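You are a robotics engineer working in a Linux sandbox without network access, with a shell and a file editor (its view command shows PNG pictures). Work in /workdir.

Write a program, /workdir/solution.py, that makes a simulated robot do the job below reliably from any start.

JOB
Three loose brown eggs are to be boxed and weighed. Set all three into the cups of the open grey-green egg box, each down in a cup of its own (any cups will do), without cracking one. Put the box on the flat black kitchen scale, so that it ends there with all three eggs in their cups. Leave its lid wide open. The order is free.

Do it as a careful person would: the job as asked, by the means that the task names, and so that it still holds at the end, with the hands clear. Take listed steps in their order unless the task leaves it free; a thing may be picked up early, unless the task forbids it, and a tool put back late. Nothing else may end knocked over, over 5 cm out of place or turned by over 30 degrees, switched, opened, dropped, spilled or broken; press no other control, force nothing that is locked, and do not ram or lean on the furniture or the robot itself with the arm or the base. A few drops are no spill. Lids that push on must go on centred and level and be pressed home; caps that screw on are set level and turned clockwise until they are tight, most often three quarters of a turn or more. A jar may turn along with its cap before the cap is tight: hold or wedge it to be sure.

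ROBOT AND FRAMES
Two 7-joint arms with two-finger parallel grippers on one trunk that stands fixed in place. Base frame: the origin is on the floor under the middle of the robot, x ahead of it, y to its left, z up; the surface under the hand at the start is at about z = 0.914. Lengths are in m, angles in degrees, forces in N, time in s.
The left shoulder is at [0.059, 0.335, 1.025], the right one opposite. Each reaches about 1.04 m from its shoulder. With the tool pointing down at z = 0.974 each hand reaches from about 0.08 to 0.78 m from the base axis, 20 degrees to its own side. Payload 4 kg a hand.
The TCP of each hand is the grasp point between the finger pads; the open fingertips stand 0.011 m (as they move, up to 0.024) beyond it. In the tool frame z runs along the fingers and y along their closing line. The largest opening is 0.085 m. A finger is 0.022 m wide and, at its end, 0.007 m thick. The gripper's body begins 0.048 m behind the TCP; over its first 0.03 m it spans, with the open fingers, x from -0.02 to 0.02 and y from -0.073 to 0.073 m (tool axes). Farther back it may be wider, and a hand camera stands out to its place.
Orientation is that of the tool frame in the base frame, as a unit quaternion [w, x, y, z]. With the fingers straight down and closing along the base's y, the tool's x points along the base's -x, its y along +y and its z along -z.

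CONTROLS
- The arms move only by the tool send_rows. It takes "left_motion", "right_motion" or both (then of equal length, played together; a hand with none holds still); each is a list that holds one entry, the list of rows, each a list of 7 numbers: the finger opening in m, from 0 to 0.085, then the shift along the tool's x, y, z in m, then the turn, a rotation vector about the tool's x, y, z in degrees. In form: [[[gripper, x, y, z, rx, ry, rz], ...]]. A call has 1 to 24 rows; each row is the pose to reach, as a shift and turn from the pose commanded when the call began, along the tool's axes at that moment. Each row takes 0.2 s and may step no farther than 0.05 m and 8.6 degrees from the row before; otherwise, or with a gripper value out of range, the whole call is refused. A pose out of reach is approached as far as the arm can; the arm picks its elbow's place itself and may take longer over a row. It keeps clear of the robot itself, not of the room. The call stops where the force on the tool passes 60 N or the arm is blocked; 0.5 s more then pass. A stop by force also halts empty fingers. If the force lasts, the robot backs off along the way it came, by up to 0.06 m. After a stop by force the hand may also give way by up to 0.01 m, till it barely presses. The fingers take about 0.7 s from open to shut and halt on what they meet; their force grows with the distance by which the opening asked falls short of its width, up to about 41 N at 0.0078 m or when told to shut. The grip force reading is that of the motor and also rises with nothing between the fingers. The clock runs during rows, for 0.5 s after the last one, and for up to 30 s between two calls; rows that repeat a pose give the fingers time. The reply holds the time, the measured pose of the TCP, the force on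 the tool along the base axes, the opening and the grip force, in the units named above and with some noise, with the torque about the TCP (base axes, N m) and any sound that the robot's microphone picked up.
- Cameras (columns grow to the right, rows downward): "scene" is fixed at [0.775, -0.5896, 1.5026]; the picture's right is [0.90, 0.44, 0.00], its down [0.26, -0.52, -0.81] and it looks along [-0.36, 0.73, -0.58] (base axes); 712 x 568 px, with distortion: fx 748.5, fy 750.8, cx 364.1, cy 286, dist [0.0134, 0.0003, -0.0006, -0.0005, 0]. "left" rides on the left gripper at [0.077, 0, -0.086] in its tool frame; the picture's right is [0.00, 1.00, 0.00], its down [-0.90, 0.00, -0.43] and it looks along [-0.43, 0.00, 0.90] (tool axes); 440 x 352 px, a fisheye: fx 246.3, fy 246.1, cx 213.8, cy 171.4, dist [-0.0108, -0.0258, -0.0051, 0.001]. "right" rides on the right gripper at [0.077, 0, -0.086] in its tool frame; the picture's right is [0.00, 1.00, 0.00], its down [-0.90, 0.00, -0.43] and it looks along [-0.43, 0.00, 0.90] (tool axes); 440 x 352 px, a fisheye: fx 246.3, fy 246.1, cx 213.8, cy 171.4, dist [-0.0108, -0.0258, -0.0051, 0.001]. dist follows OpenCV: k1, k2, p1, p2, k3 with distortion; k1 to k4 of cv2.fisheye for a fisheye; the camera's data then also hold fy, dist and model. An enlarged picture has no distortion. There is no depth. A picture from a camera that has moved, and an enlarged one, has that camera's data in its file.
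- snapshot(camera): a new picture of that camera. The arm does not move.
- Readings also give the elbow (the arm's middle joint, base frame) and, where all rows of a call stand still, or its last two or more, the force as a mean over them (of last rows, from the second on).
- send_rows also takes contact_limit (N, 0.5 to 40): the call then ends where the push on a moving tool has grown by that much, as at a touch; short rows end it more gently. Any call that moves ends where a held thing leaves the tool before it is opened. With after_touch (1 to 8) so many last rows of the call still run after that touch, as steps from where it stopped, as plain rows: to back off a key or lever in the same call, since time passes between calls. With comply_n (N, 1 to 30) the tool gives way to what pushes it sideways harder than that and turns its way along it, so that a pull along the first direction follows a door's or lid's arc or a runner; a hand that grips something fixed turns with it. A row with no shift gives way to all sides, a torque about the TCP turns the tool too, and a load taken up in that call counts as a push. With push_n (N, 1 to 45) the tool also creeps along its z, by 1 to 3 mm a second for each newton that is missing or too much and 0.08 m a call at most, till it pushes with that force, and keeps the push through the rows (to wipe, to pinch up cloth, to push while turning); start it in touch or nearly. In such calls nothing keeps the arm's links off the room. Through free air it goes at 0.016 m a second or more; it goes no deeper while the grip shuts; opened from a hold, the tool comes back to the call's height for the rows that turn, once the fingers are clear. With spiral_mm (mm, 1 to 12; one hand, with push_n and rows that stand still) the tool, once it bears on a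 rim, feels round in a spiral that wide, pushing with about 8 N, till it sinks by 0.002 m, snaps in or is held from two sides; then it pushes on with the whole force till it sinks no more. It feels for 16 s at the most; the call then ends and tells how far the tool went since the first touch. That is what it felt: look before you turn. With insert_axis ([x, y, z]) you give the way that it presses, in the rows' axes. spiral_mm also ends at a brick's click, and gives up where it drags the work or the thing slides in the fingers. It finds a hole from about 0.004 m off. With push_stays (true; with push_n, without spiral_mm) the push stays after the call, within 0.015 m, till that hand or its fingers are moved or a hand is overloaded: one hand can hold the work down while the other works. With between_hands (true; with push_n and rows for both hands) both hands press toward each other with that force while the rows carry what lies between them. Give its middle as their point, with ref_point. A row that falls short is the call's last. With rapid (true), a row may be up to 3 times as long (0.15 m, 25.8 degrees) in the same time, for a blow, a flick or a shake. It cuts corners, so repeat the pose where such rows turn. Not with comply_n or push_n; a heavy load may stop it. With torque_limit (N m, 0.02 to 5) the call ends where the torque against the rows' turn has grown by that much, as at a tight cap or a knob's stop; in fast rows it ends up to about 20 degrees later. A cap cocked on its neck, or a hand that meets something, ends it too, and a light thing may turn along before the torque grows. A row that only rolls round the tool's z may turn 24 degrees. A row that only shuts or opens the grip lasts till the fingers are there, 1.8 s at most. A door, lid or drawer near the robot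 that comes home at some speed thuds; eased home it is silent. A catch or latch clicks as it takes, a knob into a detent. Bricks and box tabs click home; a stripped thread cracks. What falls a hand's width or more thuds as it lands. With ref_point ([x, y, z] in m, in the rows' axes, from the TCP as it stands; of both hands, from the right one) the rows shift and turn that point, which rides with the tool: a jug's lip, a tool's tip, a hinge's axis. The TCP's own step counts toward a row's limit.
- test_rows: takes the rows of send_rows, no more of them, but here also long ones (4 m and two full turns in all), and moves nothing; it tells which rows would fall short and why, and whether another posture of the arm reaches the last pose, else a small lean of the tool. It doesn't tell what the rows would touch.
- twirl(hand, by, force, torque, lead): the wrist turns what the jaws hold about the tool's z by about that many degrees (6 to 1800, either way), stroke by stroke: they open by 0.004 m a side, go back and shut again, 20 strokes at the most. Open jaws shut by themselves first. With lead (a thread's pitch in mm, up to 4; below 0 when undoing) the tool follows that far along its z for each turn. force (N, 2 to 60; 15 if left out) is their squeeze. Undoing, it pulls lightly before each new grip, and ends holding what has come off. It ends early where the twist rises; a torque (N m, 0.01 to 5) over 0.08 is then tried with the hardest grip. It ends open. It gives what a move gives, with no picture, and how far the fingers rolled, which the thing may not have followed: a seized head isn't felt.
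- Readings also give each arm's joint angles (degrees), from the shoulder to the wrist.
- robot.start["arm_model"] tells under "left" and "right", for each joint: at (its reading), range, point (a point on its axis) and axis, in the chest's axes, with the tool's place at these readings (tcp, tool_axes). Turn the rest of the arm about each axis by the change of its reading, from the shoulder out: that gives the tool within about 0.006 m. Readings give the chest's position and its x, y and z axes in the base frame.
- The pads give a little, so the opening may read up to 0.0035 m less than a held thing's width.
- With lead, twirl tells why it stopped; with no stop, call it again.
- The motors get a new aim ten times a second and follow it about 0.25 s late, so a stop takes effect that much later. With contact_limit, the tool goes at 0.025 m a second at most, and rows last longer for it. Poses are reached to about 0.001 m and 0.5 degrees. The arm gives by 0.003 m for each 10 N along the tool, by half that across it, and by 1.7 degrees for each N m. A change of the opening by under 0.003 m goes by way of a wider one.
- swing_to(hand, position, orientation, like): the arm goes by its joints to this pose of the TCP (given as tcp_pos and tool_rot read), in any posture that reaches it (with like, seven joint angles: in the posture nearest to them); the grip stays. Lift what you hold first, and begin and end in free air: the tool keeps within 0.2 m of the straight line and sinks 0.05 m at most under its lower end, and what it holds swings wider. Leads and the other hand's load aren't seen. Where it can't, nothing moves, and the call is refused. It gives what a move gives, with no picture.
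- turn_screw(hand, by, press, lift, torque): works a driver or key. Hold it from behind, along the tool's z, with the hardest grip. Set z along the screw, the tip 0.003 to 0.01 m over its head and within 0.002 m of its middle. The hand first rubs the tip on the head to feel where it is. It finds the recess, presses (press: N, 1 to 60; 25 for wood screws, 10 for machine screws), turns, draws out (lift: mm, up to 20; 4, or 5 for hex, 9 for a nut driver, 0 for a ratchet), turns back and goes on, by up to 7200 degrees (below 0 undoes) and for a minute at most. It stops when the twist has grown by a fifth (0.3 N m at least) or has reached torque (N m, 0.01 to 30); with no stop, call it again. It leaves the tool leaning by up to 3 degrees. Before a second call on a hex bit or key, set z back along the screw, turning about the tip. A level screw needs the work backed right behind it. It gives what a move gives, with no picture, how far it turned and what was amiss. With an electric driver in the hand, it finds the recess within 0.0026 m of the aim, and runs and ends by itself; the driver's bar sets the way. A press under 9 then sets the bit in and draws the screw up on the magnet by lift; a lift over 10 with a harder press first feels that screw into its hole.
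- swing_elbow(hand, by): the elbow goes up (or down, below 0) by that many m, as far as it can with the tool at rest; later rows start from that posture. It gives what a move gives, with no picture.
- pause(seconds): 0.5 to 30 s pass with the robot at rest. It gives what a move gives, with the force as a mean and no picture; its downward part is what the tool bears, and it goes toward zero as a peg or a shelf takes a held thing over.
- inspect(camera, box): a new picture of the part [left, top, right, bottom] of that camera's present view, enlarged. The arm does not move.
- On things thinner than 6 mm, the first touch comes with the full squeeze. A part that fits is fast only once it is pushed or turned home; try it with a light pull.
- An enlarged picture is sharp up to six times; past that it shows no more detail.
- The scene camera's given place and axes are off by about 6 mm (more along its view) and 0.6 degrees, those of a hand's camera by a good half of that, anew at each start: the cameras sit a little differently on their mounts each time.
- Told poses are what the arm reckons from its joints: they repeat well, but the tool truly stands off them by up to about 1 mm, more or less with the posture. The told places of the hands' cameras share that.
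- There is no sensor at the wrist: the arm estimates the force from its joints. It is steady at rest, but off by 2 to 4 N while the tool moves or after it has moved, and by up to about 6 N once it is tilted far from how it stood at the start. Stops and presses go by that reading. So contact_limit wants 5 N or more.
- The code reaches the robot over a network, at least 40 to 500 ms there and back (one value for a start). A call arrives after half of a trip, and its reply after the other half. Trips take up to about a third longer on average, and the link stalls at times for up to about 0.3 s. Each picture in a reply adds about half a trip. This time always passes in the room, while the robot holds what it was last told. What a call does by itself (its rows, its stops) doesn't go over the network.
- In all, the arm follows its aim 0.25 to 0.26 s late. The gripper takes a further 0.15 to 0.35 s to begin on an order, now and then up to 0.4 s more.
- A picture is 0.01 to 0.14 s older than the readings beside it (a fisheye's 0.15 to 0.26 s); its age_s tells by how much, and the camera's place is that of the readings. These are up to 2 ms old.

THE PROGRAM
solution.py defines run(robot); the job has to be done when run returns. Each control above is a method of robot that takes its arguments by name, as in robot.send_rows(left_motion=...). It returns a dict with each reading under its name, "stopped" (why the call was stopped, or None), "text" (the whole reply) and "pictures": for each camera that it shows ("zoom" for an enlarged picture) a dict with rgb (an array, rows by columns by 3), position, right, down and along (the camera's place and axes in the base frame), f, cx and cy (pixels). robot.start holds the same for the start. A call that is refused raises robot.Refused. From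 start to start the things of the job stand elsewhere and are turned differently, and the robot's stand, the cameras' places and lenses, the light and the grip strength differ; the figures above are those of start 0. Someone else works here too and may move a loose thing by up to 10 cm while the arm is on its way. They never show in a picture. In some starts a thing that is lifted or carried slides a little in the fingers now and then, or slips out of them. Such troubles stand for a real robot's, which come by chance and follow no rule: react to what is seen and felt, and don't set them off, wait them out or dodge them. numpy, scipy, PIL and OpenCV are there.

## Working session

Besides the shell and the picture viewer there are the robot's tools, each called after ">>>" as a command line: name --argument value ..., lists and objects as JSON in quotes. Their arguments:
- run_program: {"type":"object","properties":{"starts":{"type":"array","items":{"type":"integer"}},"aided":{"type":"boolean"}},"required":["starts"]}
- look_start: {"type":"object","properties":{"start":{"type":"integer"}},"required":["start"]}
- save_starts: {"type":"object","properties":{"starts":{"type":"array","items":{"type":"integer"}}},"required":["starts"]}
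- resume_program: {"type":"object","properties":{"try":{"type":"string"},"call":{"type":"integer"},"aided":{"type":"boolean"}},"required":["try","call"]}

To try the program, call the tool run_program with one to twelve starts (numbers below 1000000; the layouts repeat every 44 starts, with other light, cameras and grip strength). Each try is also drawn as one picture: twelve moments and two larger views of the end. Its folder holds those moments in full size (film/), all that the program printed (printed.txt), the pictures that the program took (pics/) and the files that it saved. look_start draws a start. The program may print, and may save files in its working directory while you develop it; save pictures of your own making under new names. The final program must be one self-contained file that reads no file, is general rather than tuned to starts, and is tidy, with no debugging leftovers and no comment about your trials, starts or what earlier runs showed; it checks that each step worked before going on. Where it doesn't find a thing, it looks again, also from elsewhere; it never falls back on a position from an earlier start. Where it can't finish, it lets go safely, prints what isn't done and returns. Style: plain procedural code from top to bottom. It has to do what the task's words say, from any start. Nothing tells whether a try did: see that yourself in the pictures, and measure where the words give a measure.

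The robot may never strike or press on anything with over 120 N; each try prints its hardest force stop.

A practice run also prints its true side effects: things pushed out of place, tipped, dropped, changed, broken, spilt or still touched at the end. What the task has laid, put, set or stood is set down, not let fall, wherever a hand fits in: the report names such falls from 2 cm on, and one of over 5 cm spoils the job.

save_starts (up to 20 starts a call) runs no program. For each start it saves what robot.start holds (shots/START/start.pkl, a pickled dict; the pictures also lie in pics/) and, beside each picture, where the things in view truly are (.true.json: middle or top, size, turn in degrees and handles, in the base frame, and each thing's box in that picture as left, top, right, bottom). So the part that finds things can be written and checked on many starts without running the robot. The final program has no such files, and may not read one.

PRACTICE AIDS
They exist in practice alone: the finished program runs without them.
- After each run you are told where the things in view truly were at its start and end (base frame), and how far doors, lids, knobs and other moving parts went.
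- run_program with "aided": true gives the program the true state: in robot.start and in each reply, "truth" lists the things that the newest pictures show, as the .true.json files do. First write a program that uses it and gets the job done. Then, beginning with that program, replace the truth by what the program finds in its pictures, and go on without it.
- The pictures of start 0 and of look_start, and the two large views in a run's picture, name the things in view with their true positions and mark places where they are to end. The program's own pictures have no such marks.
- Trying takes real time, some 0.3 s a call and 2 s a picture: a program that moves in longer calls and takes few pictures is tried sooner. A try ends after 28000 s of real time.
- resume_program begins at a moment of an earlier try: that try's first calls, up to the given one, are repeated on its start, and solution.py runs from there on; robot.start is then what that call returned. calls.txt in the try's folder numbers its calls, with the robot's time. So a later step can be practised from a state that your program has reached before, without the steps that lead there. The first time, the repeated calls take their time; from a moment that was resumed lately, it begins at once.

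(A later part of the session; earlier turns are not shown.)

```bash
cd /workdir/dev; wc -l src/*; cat src/a_head.py src/b_geometry.py src/c_camera.py
```

```text
   47 src/a_head.py
   97 src/b_geometry.py
  167 src/c_camera.py
  278 src/d_find.py
   21 src/d_state.py
  143 src/e_arm.py
  286 src/f_plan.py
   78 src/g_move.py
  264 src/h_act.py
 1381 total
"""Put the open egg box on the kitchen scale and set three eggs into its cups.

The program goes round one loop: look at the counter from both hands, choose the
next thing to move, move it, and look again. The empty box goes first, so that no
egg rides in it. What the arm beside the scale cannot reach is first set down nearer.

A pose of a tool is six numbers: the TCP, the way the fingers lean along the base's
x and y (degrees from straight down) and the spin about their own axis.
"""
import cv2
import numpy as np
from scipy.ndimage import distance_transform_edt, map_coordinates, maximum_filter
from scipy.optimize import least_squares
from scipy.spatial.transform import Rotation

HANDS = ('left', 'right')
X, Y, Z = np.eye(3)
DOWN = np.diag([-1.0, 1.0, -1.0])
COUNTER = 0.914
WIDE = 0.085
LOOKOUTS = ({'left': (0.38, 0.12, 1.30, 35, -16, 155), 'right': (0.38, -0.33, 1.30, 38, 3, 185)},
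            {'left': (0.53, 0.20, 1.24, 26, -16, 150), 'right': (0.53, -0.27, 1.24, 29, 8, 195)},
            {'left': (0.34, 0.25, 1.20, 15, -22, 125), 'right': (0.36, -0.22, 1.20, 22, -12, 150)})
MAP_CORNER, MAP_CELL, MAP_SHAPE = np.array([0.2, -0.75]), 0.005, (170, 280)

# An egg is measured from the middle of its widest ring; its axis runs to the pointed end.
EGG_COUNT = 3
EGG_RADIUS, EGG_BLUNT, EGG_POINTED = 0.0207, 0.0245, 0.0305

# The box's frame: origin under the middle of the tray, x along the rows, y toward the lid.
RIM, CUP_RADIUS, CUP_FLOOR = 0.0335, 0.023, 0.0025
CUPS = np.array([(x, y, RIM) for y in (-0.025, 0.025) for x in (-0.05, 0.0, 0.05)])
TRAY = np.array([0.078, 0.053, 0.017])
HINGE = np.array([0.0, 0.054, 0.035])
HEEL = np.array([0.0, 0.04, 0.0])  # the empty box tips back over this edge, onto its lid
LID_RISE, BOX_TIP = 30, 16

# The scale's frame: origin under its middle, x away from the display.
SCALE = np.array([0.11, 0.085, 0.009])
PAN = np.array([0.018, 0.0, 0.018])

# Edges of one open finger and of the palm as the hand's camera sees them, in the tool's frame.
FINGER_EDGES = 0.001 * np.array([
    [(-4.5, -42.1, 9.0), (7.3, -42.2, 9.4)], [(-9.3, -42.3, -21.1), (-9.8, -42.6, 2.8)],
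    [(8.4, -45.2, 11.5), (8.8, -49.6, 11.4)], [(16.5, -21.3, -58.9), (16.5, -29.4, -49.5)],
    [(8.5, -7.7, -47.8), (9.1, -13.1, -47.9)], [(6.0, -1.2, -48.1), (7.9, -5.4, -48.0)],
    [(6.3, -56.7, 0.7), (6.1, -56.9, -13.7)], [(12.7, -73.1, -43.9), (12.8, -71.2, -58.0)]])


# ---------------------------------------------------------------- geometry

def norm(v):
    return np.linalg.norm(v, axis=-1)


def unit(v):
    return v / (norm(v)[..., None] + 1e-12)


def grid(*values):
    """Every combination of the values, one to a row."""
    return np.stack(np.meshgrid(*values, indexing='ij'), -1).reshape(-1, len(values)).astype(float)


def turn(vector):
    """Rotation matrices from rotation vectors in degrees."""
    vector = np.array(vector, float)
    return Rotation.from_rotvec(vector.reshape(-1, 3), degrees=True).as_matrix().reshape(vector.shape + (3,))


def about(axis, angle):
    return turn(np.multiply.outer(angle, axis))


def apply(axes, vector):
    return np.einsum('...ij,...j->...i', axes, vector)


def wrapped(angle):
    return (angle + 180) % 360 - 180


def heading(v):
    return np.degrees(np.arctan2(v[..., 1], v[..., 0]))


def angle_between(a, b):
    return np.degrees(np.arccos(np.clip((a * b).sum(-1), -1, 1)))


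def turn_between(a, b):
    """The angle from one set of axes to another."""
    return np.degrees(np.arccos(np.clip(((a * b).sum((-1, -2)) - 1) / 2, -1, 1)))


def tool_axes(pose):
    return turn(pose[..., 4:5] * X - pose[..., 3:4] * Y) @ about(Z, pose[..., 5]) @ DOWN


def pose_of(position, axes, spin_near=0.0):
    lean = angle_between(axes[..., 2], -Z)[..., None] * unit(axes[..., :2, 2])
    upright = turn(lean[..., :1] * Y - lean[..., 1:] * X) @ axes @ DOWN
    spin = spin_near + wrapped(heading(upright[..., 0]) - spin_near)
    return np.concatenate([position, lean, spin[..., None]], -1)


def shifted(pose, shift):
    shift = np.asarray(shift, float)
    return pose + np.concatenate([shift, 0 * shift], -1)


def placed(thing, points):
    """Points of a thing's own frame, in the base frame."""
    return thing['at'] + points @ thing['axes'].T


def egg_skin(axis, normal):
    """The point of an egg's shell, from its middle, that faces each given way."""
    along = (normal * axis).sum(-1, keepdims=True)
    length = np.where(along > 0, EGG_POINTED, EGG_BLUNT)
    point = length ** 2 * along * axis + EGG_RADIUS ** 2 * (normal - along * axis)
    return point / np.sqrt((point * normal).sum(-1, keepdims=True))


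def egg_extent(axis, normal):
    return (egg_skin(axis, normal) * normal).sum(-1)


def standing_box(foot, yaw, tip):
    """The box that would have its origin at foot if it were not tipped back."""
    level = about(Z, yaw)
    axes = level @ about(X, -np.asarray(tip))
    return dict(at=foot + level @ HEEL - axes @ HEEL, axes=axes)


def box_stance(box):
    """The foot, yaw and tip of a box, as standing_box takes them."""
    yaw = heading(box['axes'][:, 0])
    return placed(box, HEEL) - about(Z, yaw) @ HEEL, yaw, -np.degrees(np.arcsin(box['axes'][2, 1]))


def lid_points(points):
    """Points of the lid's frame (origin in the hinge), in the box's frame."""
    return HINGE + points @ about(X, LID_RISE).T


# ---------------------------------------------------------------- pictures

def project(view, points):
    offset = points - view['position']
    across, ahead = offset @ np.column_stack([view['right'], view['down']]), offset @ view['along']
    if 'model' in view:
        angle = np.arctan2(norm(across), ahead)
        flat = unit(across) * (angle * np.polyval([*view['dist'][::-1], 1], angle ** 2))[..., None]
    else:
        flat = across / ahead[..., None]
    return flat * (view['f'], view.get('fy', view['f'])) + (view['cx'], view['cy'])


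def sight_line(view, pixel):
    """The direction in which a hand camera sees a pixel."""
    flat = (pixel - (view['cx'], view['cy'])) / (view['f'], view['fy'])
    angle = norm(flat)
    for _ in range(10):
        angle = norm(flat) / np.polyval([*view['dist'][::-1], 1], angle ** 2)
    across = np.sin(angle)[..., None] * unit(flat) @ np.array([view['right'], view['down']])
    return across + np.cos(angle)[..., None] * view['along']


def at_height(view, pixel, height):
    line = sight_line(view, pixel)
    return view['position'] + line * (height - view['position'][2]) / line[..., 2:]


def sample(image, pixels):
    """The picture's values at the pixels; not a number where it shows nothing."""
    pixels = np.nan_to_num(pixels, nan=-1)
    return map_coordinates(image, [pixels[..., 1], pixels[..., 0]], order=1, cval=np.nan)


def shown(view, feature, points):
    return sample(view[feature], project(view, points))


def ramp(value, low, high):
    return np.clip((value - low) / (high - low), 0, 1)


def blind_part(view, pose, gap):
    """The pixels that show the hand itself or lie outside the lens."""
    rows, columns = np.indices(view['rgb'].shape[:2])
    mask = np.uint8(np.hypot(columns - view['cx'], rows - view['cy']) > 0.93 * view['f']) * ('model' in view)
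    finger = np.split(finger_points(gap), 2)[0]
    links = np.vstack([finger[-9:], grid((-0.012, 0.017), (0.02, 0.075), (-0.06, -0.08)), (0.012, gap / 2 + 0.032, -0.03)])
    for part in (finger[:-9], links, grid((-0.04, 0.01), (0, 0.03), (-0.048, -0.09))):
        for side in (1, -1):
            pixels = project(view, pose[:3] + (part * (1, side, 1)) @ tool_axes(pose).T)
            cv2.fillConvexPoly(mask, cv2.convexHull(np.int32(np.clip(pixels, -5000, 5000))), 1)
    return cv2.dilate(mask, np.ones((3, 3), np.uint8)) > 0


def counter_tint(rgb):
    """The colour of the bright part of a picture of the counter, with its green as 1."""
    colours = np.float32(rgb).reshape(-1, 3)
    colours = colours[colours.max(1) <= max(250, np.percentile(colours.max(1), 10))]
    colours = colours[colours[:, 1] >= np.median(colours[:, 1])]
    return np.median(colours / colours[:, 1:2], axis=0)


def relative_colours(rgb, tint, blind):
    """The picture with the counter as white; channels that are burnt out are guessed from the others."""
    r, g, b = np.moveaxis(rgb / tint + 2, -1, 0)
    g = np.where(rgb[..., 1] > 250, np.maximum(g, b), g)
    r = np.where(rgb[..., 0] > 250, np.maximum(r, g * (g / b) ** 0.8), r)
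    return np.float32(np.dstack([r, g, b]) / np.percentile(g[~blind], 80))


def with_features(view, tint, blind):
    """The view with images of its brightness and of its likeness to egg, box, scale and bare counter."""
    colours = relative_colours(view['rgb'], tint, blind)
    fine, soft = (np.where(blind[..., None], np.nan, cv2.GaussianBlur(colours, (0, 0), width))
                  for width in ((0.7, 1.0) if 'model' in view else (1.2, 2.0)))
    r, g, b = np.moveaxis(np.log(soft), -1, 0)
    red, yellow = r - g, g - b
    egg = ramp(red, 0.03, 0.08) * ramp(red + yellow, 0.13, 0.26) * ramp(red, 0.42, 0.34) * ramp(g, -1.7, -1.3)
    green = ramp(yellow - red, 0.025, 0.07) * ramp(red, 0.04, 0) * ramp(red, -0.25, -0.17) * ramp(g, -2.1, -1.8)
    green *= ramp(g, 0.05, -0.05)
    return dict(view, egg=egg, green=green, light=np.log(fine[..., 1] + 0.08),
                cool=(fine[..., 1] + fine[..., 2]) / 2 - fine[..., 0],
                dark=ramp(g, -0.7, -1.2) * ramp(red, 0.3, 0.2) * ramp(yellow, -0.7, -0.5),
                bare=ramp(np.hypot(red, yellow), 0.18, 0.12) * ramp(g, -0.8, -0.6) * (1 - green))


def moved(thing, change):
    """The thing shifted by the first three numbers and turned about its origin by the last three."""
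    rotation = turn(change[3:])
    return dict(thing, at=thing['at'] + change[:3], **{key: rotation @ thing[key] for key in ('axis', 'axes') if key in thing})


def nearby_edges(view, feature, points, ahead, reach):
    """Search across an outline for where the feature rises toward the outside."""
    pixels = project(view, points)
    outward = unit(project(view, ahead) - pixels)[:, ::-1] * (-1, 1)
    per_metre = view['f'] / norm(points - view['position'])
    window = np.maximum(reach * per_metre, 2.0)[:, None]
    parts = np.linspace(-1, 1, 33)
    inner, outer = (sample(view[feature], pixels[:, None] + outward[:, None]
                           * (window * parts + side * np.maximum(window / 10, 1))[..., None]) for side in (-1, 1))
    visible = np.isfinite(outer - inner)[:, len(parts) // 2]
    rise = np.nan_to_num(outer - inner) * np.exp(-0.3 * parts ** 2)
    best, strength = parts[rise.argmax(1)], rise.max(1)
    found = visible & (np.abs(best) < 1) & (strength > max(0.25 * np.percentile(strength, 80), 0.015))
    return dict(target=pixels + window * best[:, None] * outward, outward=outward, visible=visible, found=found,
                tolerance=np.maximum(window[:, 0] / 4, 0.0004 * per_metre))


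def fit(thing, outline, feature, views, spread, reaches):
    """Move a thing until its outline lies on the edges in the views, each of which may be a little off.

    spread is how far it may well shift (m) and turn (degrees). The result's match is the share
    of its visible outline that has an edge, and seen is the share that is visible.
    """
    def outlines(x):
        for view, slide in zip(views, x[6:].reshape(-1, 2)):
            doubt = view['doubt'] * norm(thing['at'] - view['position'])
            yield [line + doubt * slide @ np.array([view['right'], view['down']])
                   for line in outline(moved(thing, x[:6] * spread), view)]

    def misses(x):
        pixels = np.vstack([project(view, lines[0]) for view, lines in zip(views, outlines(x))])
        return ((pixels - edges['target']) * edges['outward']).sum(1) / edges['tolerance']

    x = np.zeros(6 + 2 * len(views))
    for reach in reaches:
        edges = joined([nearby_edges(view, feature, *lines, reach) for view, lines in zip(views, outlines(x))])
        miss = misses(x)
        slopes = np.nan_to_num(np.column_stack([misses(x + nudge) - miss for nudge in 1e-3 * np.eye(len(x))]) / 1e-3)
        miss, step = np.nan_to_num(miss), 0 * x
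        for _ in range(6):
            weight = 0.3 * edges['found'] / (1 + (miss + slopes @ step) ** 2)
            step = -np.linalg.solve(slopes.T * weight @ slopes + np.eye(len(x)), slopes.T * weight @ miss + x)
        x = x + step
    agreement = edges['found'] * np.exp(-0.5 * (miss + slopes @ step) ** 2)
    return dict(moved(thing, x[:6] * spread), seen=edges['visible'].mean(),
                match=agreement.sum() / max(edges['visible'].sum(), 12) - 0.004 * x @ x)


def finger_outline(hand, view):
    edges = np.concatenate([FINGER_EDGES, FINGER_EDGES[:, ::-1] * (1, -1, 1)]) - hand['eye']
    return [placed(hand, np.linspace(edges[:, 0], edges[:, 1], 7).reshape(-1, 3) + ahead)
            for ahead in (0, np.tile(0.01 * (edges[:, 1] - edges[:, 0]), (7, 1)))]


def mount_error(picture, pose):
    """How the open fingers seem shifted and turned about the camera, in the tool's frame."""
    axes = tool_axes(pose)
    light = cv2.GaussianBlur(np.float32(picture['rgb'][..., 1]), (0, 0), 0.7) / np.percentile(picture['rgb'][..., 1], 85)
    view = dict(picture, light=np.sqrt(light + 0.05), doubt=0)
    told = dict(at=picture['position'], axes=axes, eye=(picture['position'] - pose[:3]) @ axes)
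    fits = [fit(dict(told, at=told['at'] + shift * axes[:, 0]), finger_outline, 'light', [view],
                np.repeat([0.005, 0.25], 3), (0.007, 0.004, 0.002, 0.001, 0.001)) for shift in (0, -0.005, 0.005)]
    best = max(fits, key=lambda hand: hand['match'])
    return dict(shift=(best['at'] - told['at']) @ axes, turn=axes.T @ best['axes'], match=best['match'])


def corrected(picture, pose, mount):
    """The picture with its camera's place put right."""
    axes = tool_axes(pose)
    undo = axes @ mount['turn'].T @ axes.T
    return dict(picture, position=picture['position'] - undo @ axes @ mount['shift'], doubt=0.005,
                **{key: undo @ picture[key] for key in ('right', 'down', 'along')})
```

```bash
cd /workdir/dev; cat src/d_find.py src/d_state.py
```

```text
# ---------------------------------------------------------------- finding things

def take_picture(job, hand):
    """A view from a hand that is at rest."""
    picture, pose = job['robot'].snapshot(camera=hand)['pictures'][hand], hand_pose(job, hand)
    if job['now'][hand + '_finger_gap'] > WIDE - 0.002:
        job['mount'][hand] = max(job['mount'][hand], mount_error(picture, pose), key=lambda mount: mount['match'])
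    view = dict(corrected(picture, pose, job['mount'][hand]), hand=hand)
    if hand not in job['tint']:
        middle = np.array([0.6, 0.5 * view['position'][1] - 0.05, COUNTER])
        job['tint'][hand] = counter_tint((enlarged(job, view, middle, 0.17) or view)['rgb'])
    return with_features(view, job['tint'][hand], blind_part(view, pose, job['now'][hand + '_finger_gap']))


def enlarged(job, view, centre, radius):
    """A new picture of the part of a view round a point; None if the view does not hold it."""
    pixel, size = project(view, centre), np.array(view['rgb'].shape[1::-1])
    if not np.all((pixel > 4) & (pixel < size - 4)):
        return None
    half = radius * view['f'] / norm(centre - view['position'])
    box = np.clip([pixel - half, pixel + half], 0, size).astype(int).ravel().tolist()
    picture = job['robot'].inspect(camera=view['hand'], box=box)['pictures']['zoom']
    return corrected(picture, hand_pose(job, view['hand']), job['mount'][view['hand']])


def close_ups(job, views, centre, radius):
    found = []
    for view in views:
        zoom = enlarged(job, view, centre, radius) if np.isfinite(shown(view, 'light', centre[None]))[0] else None
        if zoom:
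            blind = blind_part(zoom, hand_pose(job, view['hand']), job['now'][view['hand'] + '_finger_gap'])
            found.append(with_features(zoom, job['tint'][view['hand']], blind))
    return found or views


def agreed(views, feature, points, unseen):
    """The mean of a feature over the views that show each point."""
    values = np.array([shown(view, feature, points) for view in views])
    count = np.isfinite(values).sum(0)
    return np.where(count > 0, np.nansum(values, 0) / np.maximum(count, 1), unseen)


def map_points(height):
    cells = grid(np.arange(MAP_SHAPE[0]), np.arange(MAP_SHAPE[1]))
    return np.column_stack([MAP_CORNER + MAP_CELL * cells, np.full(len(cells), height)]).reshape(*MAP_SHAPE, 3)


def patches(views, feature, size):
    """The middles of the few patches of about this size that show most of a feature, best first."""
    points = map_points(COUNTER + 0.02)
    chart = cv2.GaussianBlur(agreed(views, feature, points, 0), (0, 0), size / 3 / MAP_CELL)
    peaks = (chart == maximum_filter(chart, int(size / MAP_CELL))) & (chart > 0.2)
    return points[peaks][np.argsort(-chart[peaks])][:4]


def search(score, seed, step):
    """The (x, y, yaw) near a seed with the best score, found from coarse to fine; and that score."""
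    options = grid(*(seed[:2, None] + step * np.arange(-4, 5)), np.arange(0, 360, 15))
    for shrink in (0.5, 0.25):
        best = options[np.argsort(-score(options))[:10]]
        options = (best[:, None] + shrink * grid(*np.outer((step, step, 15), (-1, 0, 1)))).reshape(-1, 3)
    scores = score(options)
    return options[scores.argmax()], scores.max()


def spread_out(things, points):
    """Points of a thing's frame for each of many places of that thing."""
    return things['at'][:, None] + points @ things['axes'].swapaxes(1, 2)


def scale_rim(margin):
    """Points round the scale's straight sides, anticlockwise, and the outward direction at each."""
    outward = np.repeat([X, Y, -X, -Y], 9, axis=0)
    along = np.cross(Z, outward) * np.tile(np.linspace(-0.75, 0.75, 9), 4)[:, None]
    return (outward + along) * SCALE + margin * outward + 2 * SCALE[2] * Z, outward


def scale_outline(scale, view):
    points, outward = scale_rim(0)
    points, outward = placed(scale, points), outward @ scale['axes'].T
    points[((view['position'] - points) * outward).sum(1) > 0, 2] -= 0.016  # a near side ends at the counter
    return points, points + 0.001 * np.cross(Z, outward)


def refit_scale(scale, views):
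    return fit(scale, scale_outline, 'light', views, np.array([0.01, 0.01, 1e-4, 0.01, 0.01, 5]), (0.014, 0.008, 0.005, 0.003))


def find_scale(views, known):
    """The black slab of the scale's size, with its display at the near end of its x axis."""
    def scales(options):
        return dict(at=options * (1, 1, 0) + COUNTER * Z, axes=about(Z, options[:, 2]))

    def score(options):
        inside = np.vstack([scale_rim(-0.008)[0], scale_rim(-0.04)[0]])
        inside, outside = (spread_out(scales(options), points) for points in (inside, scale_rim(0.022)[0]))
        covered = np.maximum(agreed(views, 'dark', inside, 0.6), 0.8 * agreed(views, 'green', inside, 0))
        return covered.mean(1) - 0.6 * agreed(views, 'dark', outside, 0.2).mean(1)

    same = known and refit_scale(known, views)
    if same and same['match'] > 0.4:
        return known if norm(same['at'] - known['at']) < 0.005 else same
    found = [search(score, seed, 0.02) for seed in patches(views, 'dark', 0.15)]
    option, merit = max(found, key=lambda result: result[1], default=(None, 0))
    scale = merit > 0.6 and refit_scale(subset(scales(option[None]), 0), views)
    if not scale or scale['match'] < 0.3:
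        return None
    display = grid(np.linspace(-0.098, -0.075, 4), np.linspace(-0.025, 0.025, 6), (2 * SCALE[2],))
    ends = [dict(scale, axes=scale['axes'] @ about(Z, angle)) for angle in (0, 180)]
    return max(ends, key=lambda end: 0.15 * end['axes'][0, 0] - agreed(views, 'dark', placed(end, display), 1).mean())


def cup_outline(box, view):
    outward = np.tile(about(Z, np.arange(0, 360, 20)) @ X, (len(CUPS), 1))
    points = np.repeat(CUPS, 18, axis=0) + CUP_RADIUS * outward
    return placed(box, points), placed(box, points + 0.001 * np.cross(Z, outward))


def refit_box(box, views, spread=(0.01, 0.01, 0.004, 6, 6, 6)):
    """Fit the rims of the cups, leaving out whatever eggs hide."""
    views = [dict(view, light=np.where(maximum_filter(view['egg'] > 0.6, 5), np.nan, view['light'])) for view in views]
    return fit(box, cup_outline, 'light', views, np.array(spread), (0.009, 0.006, 0.004, 0.003, 0.002, 0.0015))


def box_score(views, boxes):
    """How well each place of the box covers green, with a light lid and dark cups."""
    cups = (CUPS[:, None] + grid((-0.011, 0.011), (-0.011, 0.011), (-0.002,))).reshape(-1, 3)
    lid = lid_points(grid((-0.064, -0.022, 0.022, 0.064), (0.014, 0.04, 0.066, 0.092), (0,)))
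    bases = np.vstack([CUPS - 0.029 * Z, lid_points(grid((-0.058, 0.058), (0.02, 0.086), (-0.032,)))])
    points = spread_out(boxes, np.vstack([cups, lid, bases]))
    score = 0
    for view in views:
        pixels = project(view, points)
        green, egg, light = (sample(view[feature], pixels) for feature in ('green', 'egg', 'light'))
        egg[:, len(cups):] = 0
        light = np.ma.masked_invalid(light)
        contrast = (light[:, len(cups):-len(bases)].mean(1) - light[:, :len(cups)].mean(1)).filled(0)
        score += np.nan_to_num(np.maximum(green, 0.9 * egg), nan=0.6).mean(1) + 0.3 * np.clip(contrast, -1, 1)
    return score / len(views)


def rough_boxes(views, scale):
    """Places where the box may be, best first."""
    def boxes(options, height, tip):
        return standing_box(options * (1, 1, 0) + height * Z - 0.05 * about(Z, options[:, 2]) @ Y, options[:, 2], tip)

    found = []
    for seed in patches(views, 'green', 0.15)[:3]:
        supports = [(COUNTER, BOX_TIP), (COUNTER, 0)]
        if scale and norm((seed - scale['at'])[:2]) < 0.17:
            supports += [(COUNTER + 2 * SCALE[2], tip) for tip in (0, BOX_TIP)]
        for support in supports:
            option, merit = search(lambda options: box_score(views, boxes(options, *support)), seed, 0.013)
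            found.append((merit, subset(boxes(option[None], *support), 0)))
    return [box for merit, box in sorted(found, key=lambda result: -result[0]) if merit > 0.6][:4]


def find_box(job, views, known, scale):
    rough = rough_boxes(views, scale)
    if not rough:
        return None
    if known and box_score(views, subset(dict(at=known['at'], axes=known['axes']), None))[0] > 0.7:
        rough.insert(0, known)
    zooms = close_ups(job, views, placed(rough[0], RIM * Z), 0.115)
    box = max((refit_box(guess, zooms) for guess in rough), key=lambda box: box['match'])
    return box if box['match'] > 0.25 else None


def egg_outline(egg, view):
    """The egg's silhouette, as far as it stands above its floor."""
    line = egg['at'] - view['position']
    ahead = unit(line)
    ring = about(ahead, np.arange(0, 360, 9)) @ unit(np.cross(ahead, view['down']))
    normal = unit(ring - ahead * egg_extent(egg['axis'], ring)[:, None] / norm(line))
    points = egg['at'] + egg_skin(egg['axis'], normal)
    points[points[:, 2] < egg.get('floor', 0)] = np.nan
    return points, points + 0.001 * np.cross(normal, ahead)


def refit_egg(guesses, views, spread=(0.012, 0.012, 0.002, 8, 8, 30), reaches=(0.012, 0.007, 0.004, 0.002, 0.0012)):
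    """The guess that fits the egg's outline best; the first wins a close call."""
    eggs = [fit(guess, egg_outline, 'cool', views, np.array(spread), reaches) for guess in guesses]
    return eggs[np.argmax([egg['match'] + 0.02 * (index == 0) for index, egg in enumerate(eggs)])]


def resting_eggs(at):
    """The ways in which an egg with its middle near this point may rest: lying, or on its blunt end."""
    axes = [*about(Z, np.arange(0, 360, 60)) @ about(Y, 8) @ X, Z]
    return [dict(at=at + (egg_extent(axis, -Z) - EGG_RADIUS) * Z, axis=axis) for axis in axes]


def egg_seeds(view, world):
    """Where egg-coloured patches of an egg's width would rest: on the counter, the scale or the box."""
    depth = cv2.GaussianBlur(distance_transform_edt(view['egg'] > 0.5), (0, 0), 1)
    seeds = []
    for row, column in np.argwhere((depth == maximum_filter(depth, 7)) & (depth > 2.5)):
        line = at_height(view, np.array([column, row]), COUNTER + EGG_RADIUS + np.arange(0.07, -0.001, -0.002)[:, None])
        size = depth[row, column] * norm(line[-1] - view['position']) / view['f'] / EGG_RADIUS
        if 0.4 < size < 1.4 and np.all((line[-1, :2] > (0.25, -0.72)) & (line[-1, :2] < (1.0, 0.6))):
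            touching = from_things(line, dict(world, eggs=[], rods=[])) < EGG_RADIUS
            seeds += [(abs(size - 0.95), line[-1])] + [(abs(size - 0.8), point) for point in line[touching][:1]]
    return seeds


def smoothness(egg, views):
    """How much of the egg's face is evenly egg-coloured; breaded food of the same colour is not."""
    face = egg['at'] + 0.011 * unit(grid(*[np.linspace(-1, 1, 6)] * 3))
    shares = []
    for view in views:
        blur = 0.003 * view['f'] / norm(egg['at'] - view['position'])
        light = np.nan_to_num(view['light'])
        grain = np.abs(cv2.GaussianBlur(light, (0, 0), blur / 4) - cv2.GaussianBlur(light, (0, 0), blur))
        pixels = project(view, face)
        shares.append(np.mean((sample(grain, pixels) < 0.025) & (sample(view['egg'], pixels) > 0.3)))
    return max(shares)


def eggs_in_cups(views, box):
    eggs = []
    for cup in CUPS:
        crown = placed(box, cup + grid((-0.006, 0.006), (-0.006, 0.006), (0.013,)))
        if agreed(views, 'egg', crown, 0).mean() > 0.7:
            guesses = [dict(at=placed(box, cup + (CUP_FLOOR + low - RIM) * Z), axis=end * box['axes'][:, 2],
                            floor=placed(box, cup)[2] + 0.002) for end, low in ((-1, EGG_POINTED), (1, EGG_BLUNT))]
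            eggs.append(refit_egg(guesses, views, (0.004, 0.004, 0.004, 8, 8, 8), (0.006, 0.004, 0.002)))
    return [egg for egg in eggs if egg['match'] > 0.45 and cup_of(egg, box) is not None]


def find_eggs(job, views, world, known):
    """The eggs in the cups, then those that still lie where they were, then any others."""
    def is_new(at):
        return all(norm(at - egg['at']) > 0.032 for egg in eggs)

    eggs = eggs_in_cups(views, world['box']) if world['box'] else []
    for egg in known:
        same = refit_egg([egg], views, (0.002, 0.002, 0.002, 3, 3, 3), (0.005, 0.003, 0.002))
        if same['match'] > 0.55 and is_new(egg['at']) and agreed(views, 'egg', egg['at'][None], 0)[0] > 0.6:
            eggs.append(egg)
    seeds = [at for _, at in sorted((seed for view in views for seed in egg_seeds(view, world)), key=lambda seed: seed[0])]
    rough = [refit_egg(resting_eggs(at)[::2], views, reaches=(0.012, 0.006, 0.003)) for at in seeds[:30]
             if is_new(at) and len(eggs) < EGG_COUNT]
    for guess in sorted(rough, key=lambda egg: -egg['match'])[:12]:
        if len(eggs) < EGG_COUNT and is_new(guess['at']) and guess['match'] > 0.3:
            zooms = close_ups(job, views, guess['at'], 0.05)
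            egg = refit_egg(resting_eggs(guess['at'] - (egg_extent(guess['axis'], -Z) - EGG_RADIUS) * Z), zooms)
            if egg['match'] > 0.4 and is_new(egg['at']) and smoothness(egg, zooms) > 0.8:
                eggs.append(egg)
    return eggs


def free_counter(views, world):
    """A map of the distance from the counter's edge and from whatever else lies on it."""
    points = map_points(COUNTER)
    bare = np.nan_to_num([shown(view, 'bare', points) for view in views]).max(0) > 0.5
    for height in (0.01, 0.03):
        bare |= from_things(points + height * Z, dict(world, rods=[])) < 0.022
    bare = cv2.morphologyEx(np.uint8(bare), cv2.MORPH_CLOSE, np.ones((3, 3), np.uint8))
    return distance_transform_edt(bare) * MAP_CELL


def survey(job):
    """Look from both hands, and from other places too while anything is missing. True if all was found."""
    world = job['world']
    for lookouts in LOOKOUTS:
        for hand in HANDS:
            go_to_lookout(job, hand, lookouts[hand])
        views = [take_picture(job, hand) for hand in HANDS]
        scale = find_scale(views, world['scale'])
        box = find_box(job, views, world['box'], scale)
        world.update(scale=scale or world['scale'], box=box or world['box'])
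        world['eggs'] = find_eggs(job, views, world, world['eggs'])
        if lookouts is LOOKOUTS[0]:
            world['free'] = free_counter(views, world)
        if scale and box and len(world['eggs']) == EGG_COUNT:
            return True
    return False


def cup_of(egg, box):
    """The cup in which an egg is seated, or None."""
    local = (egg['at'] - box['at']) @ box['axes']
    cup = int(norm(CUPS - local).argmin())
    return cup if norm((CUPS[cup] - local)[:2]) < 0.01 and local[2] < 0.041 else None


def taken_cups(world):
    return {cup_of(egg, world['box']) for egg in world['eggs']} - {None}


def loose_eggs(world):
    return [egg for egg in world['eggs'] if cup_of(egg, world['box']) is None]


def on_pan(world):
    """Whether the box stands on the middle of the scale."""
    offset = box_stance(world['box'])[0] - placed(world['scale'], PAN)
    return norm(offset[:2]) < 0.022 and abs(offset[2]) < 0.012
```

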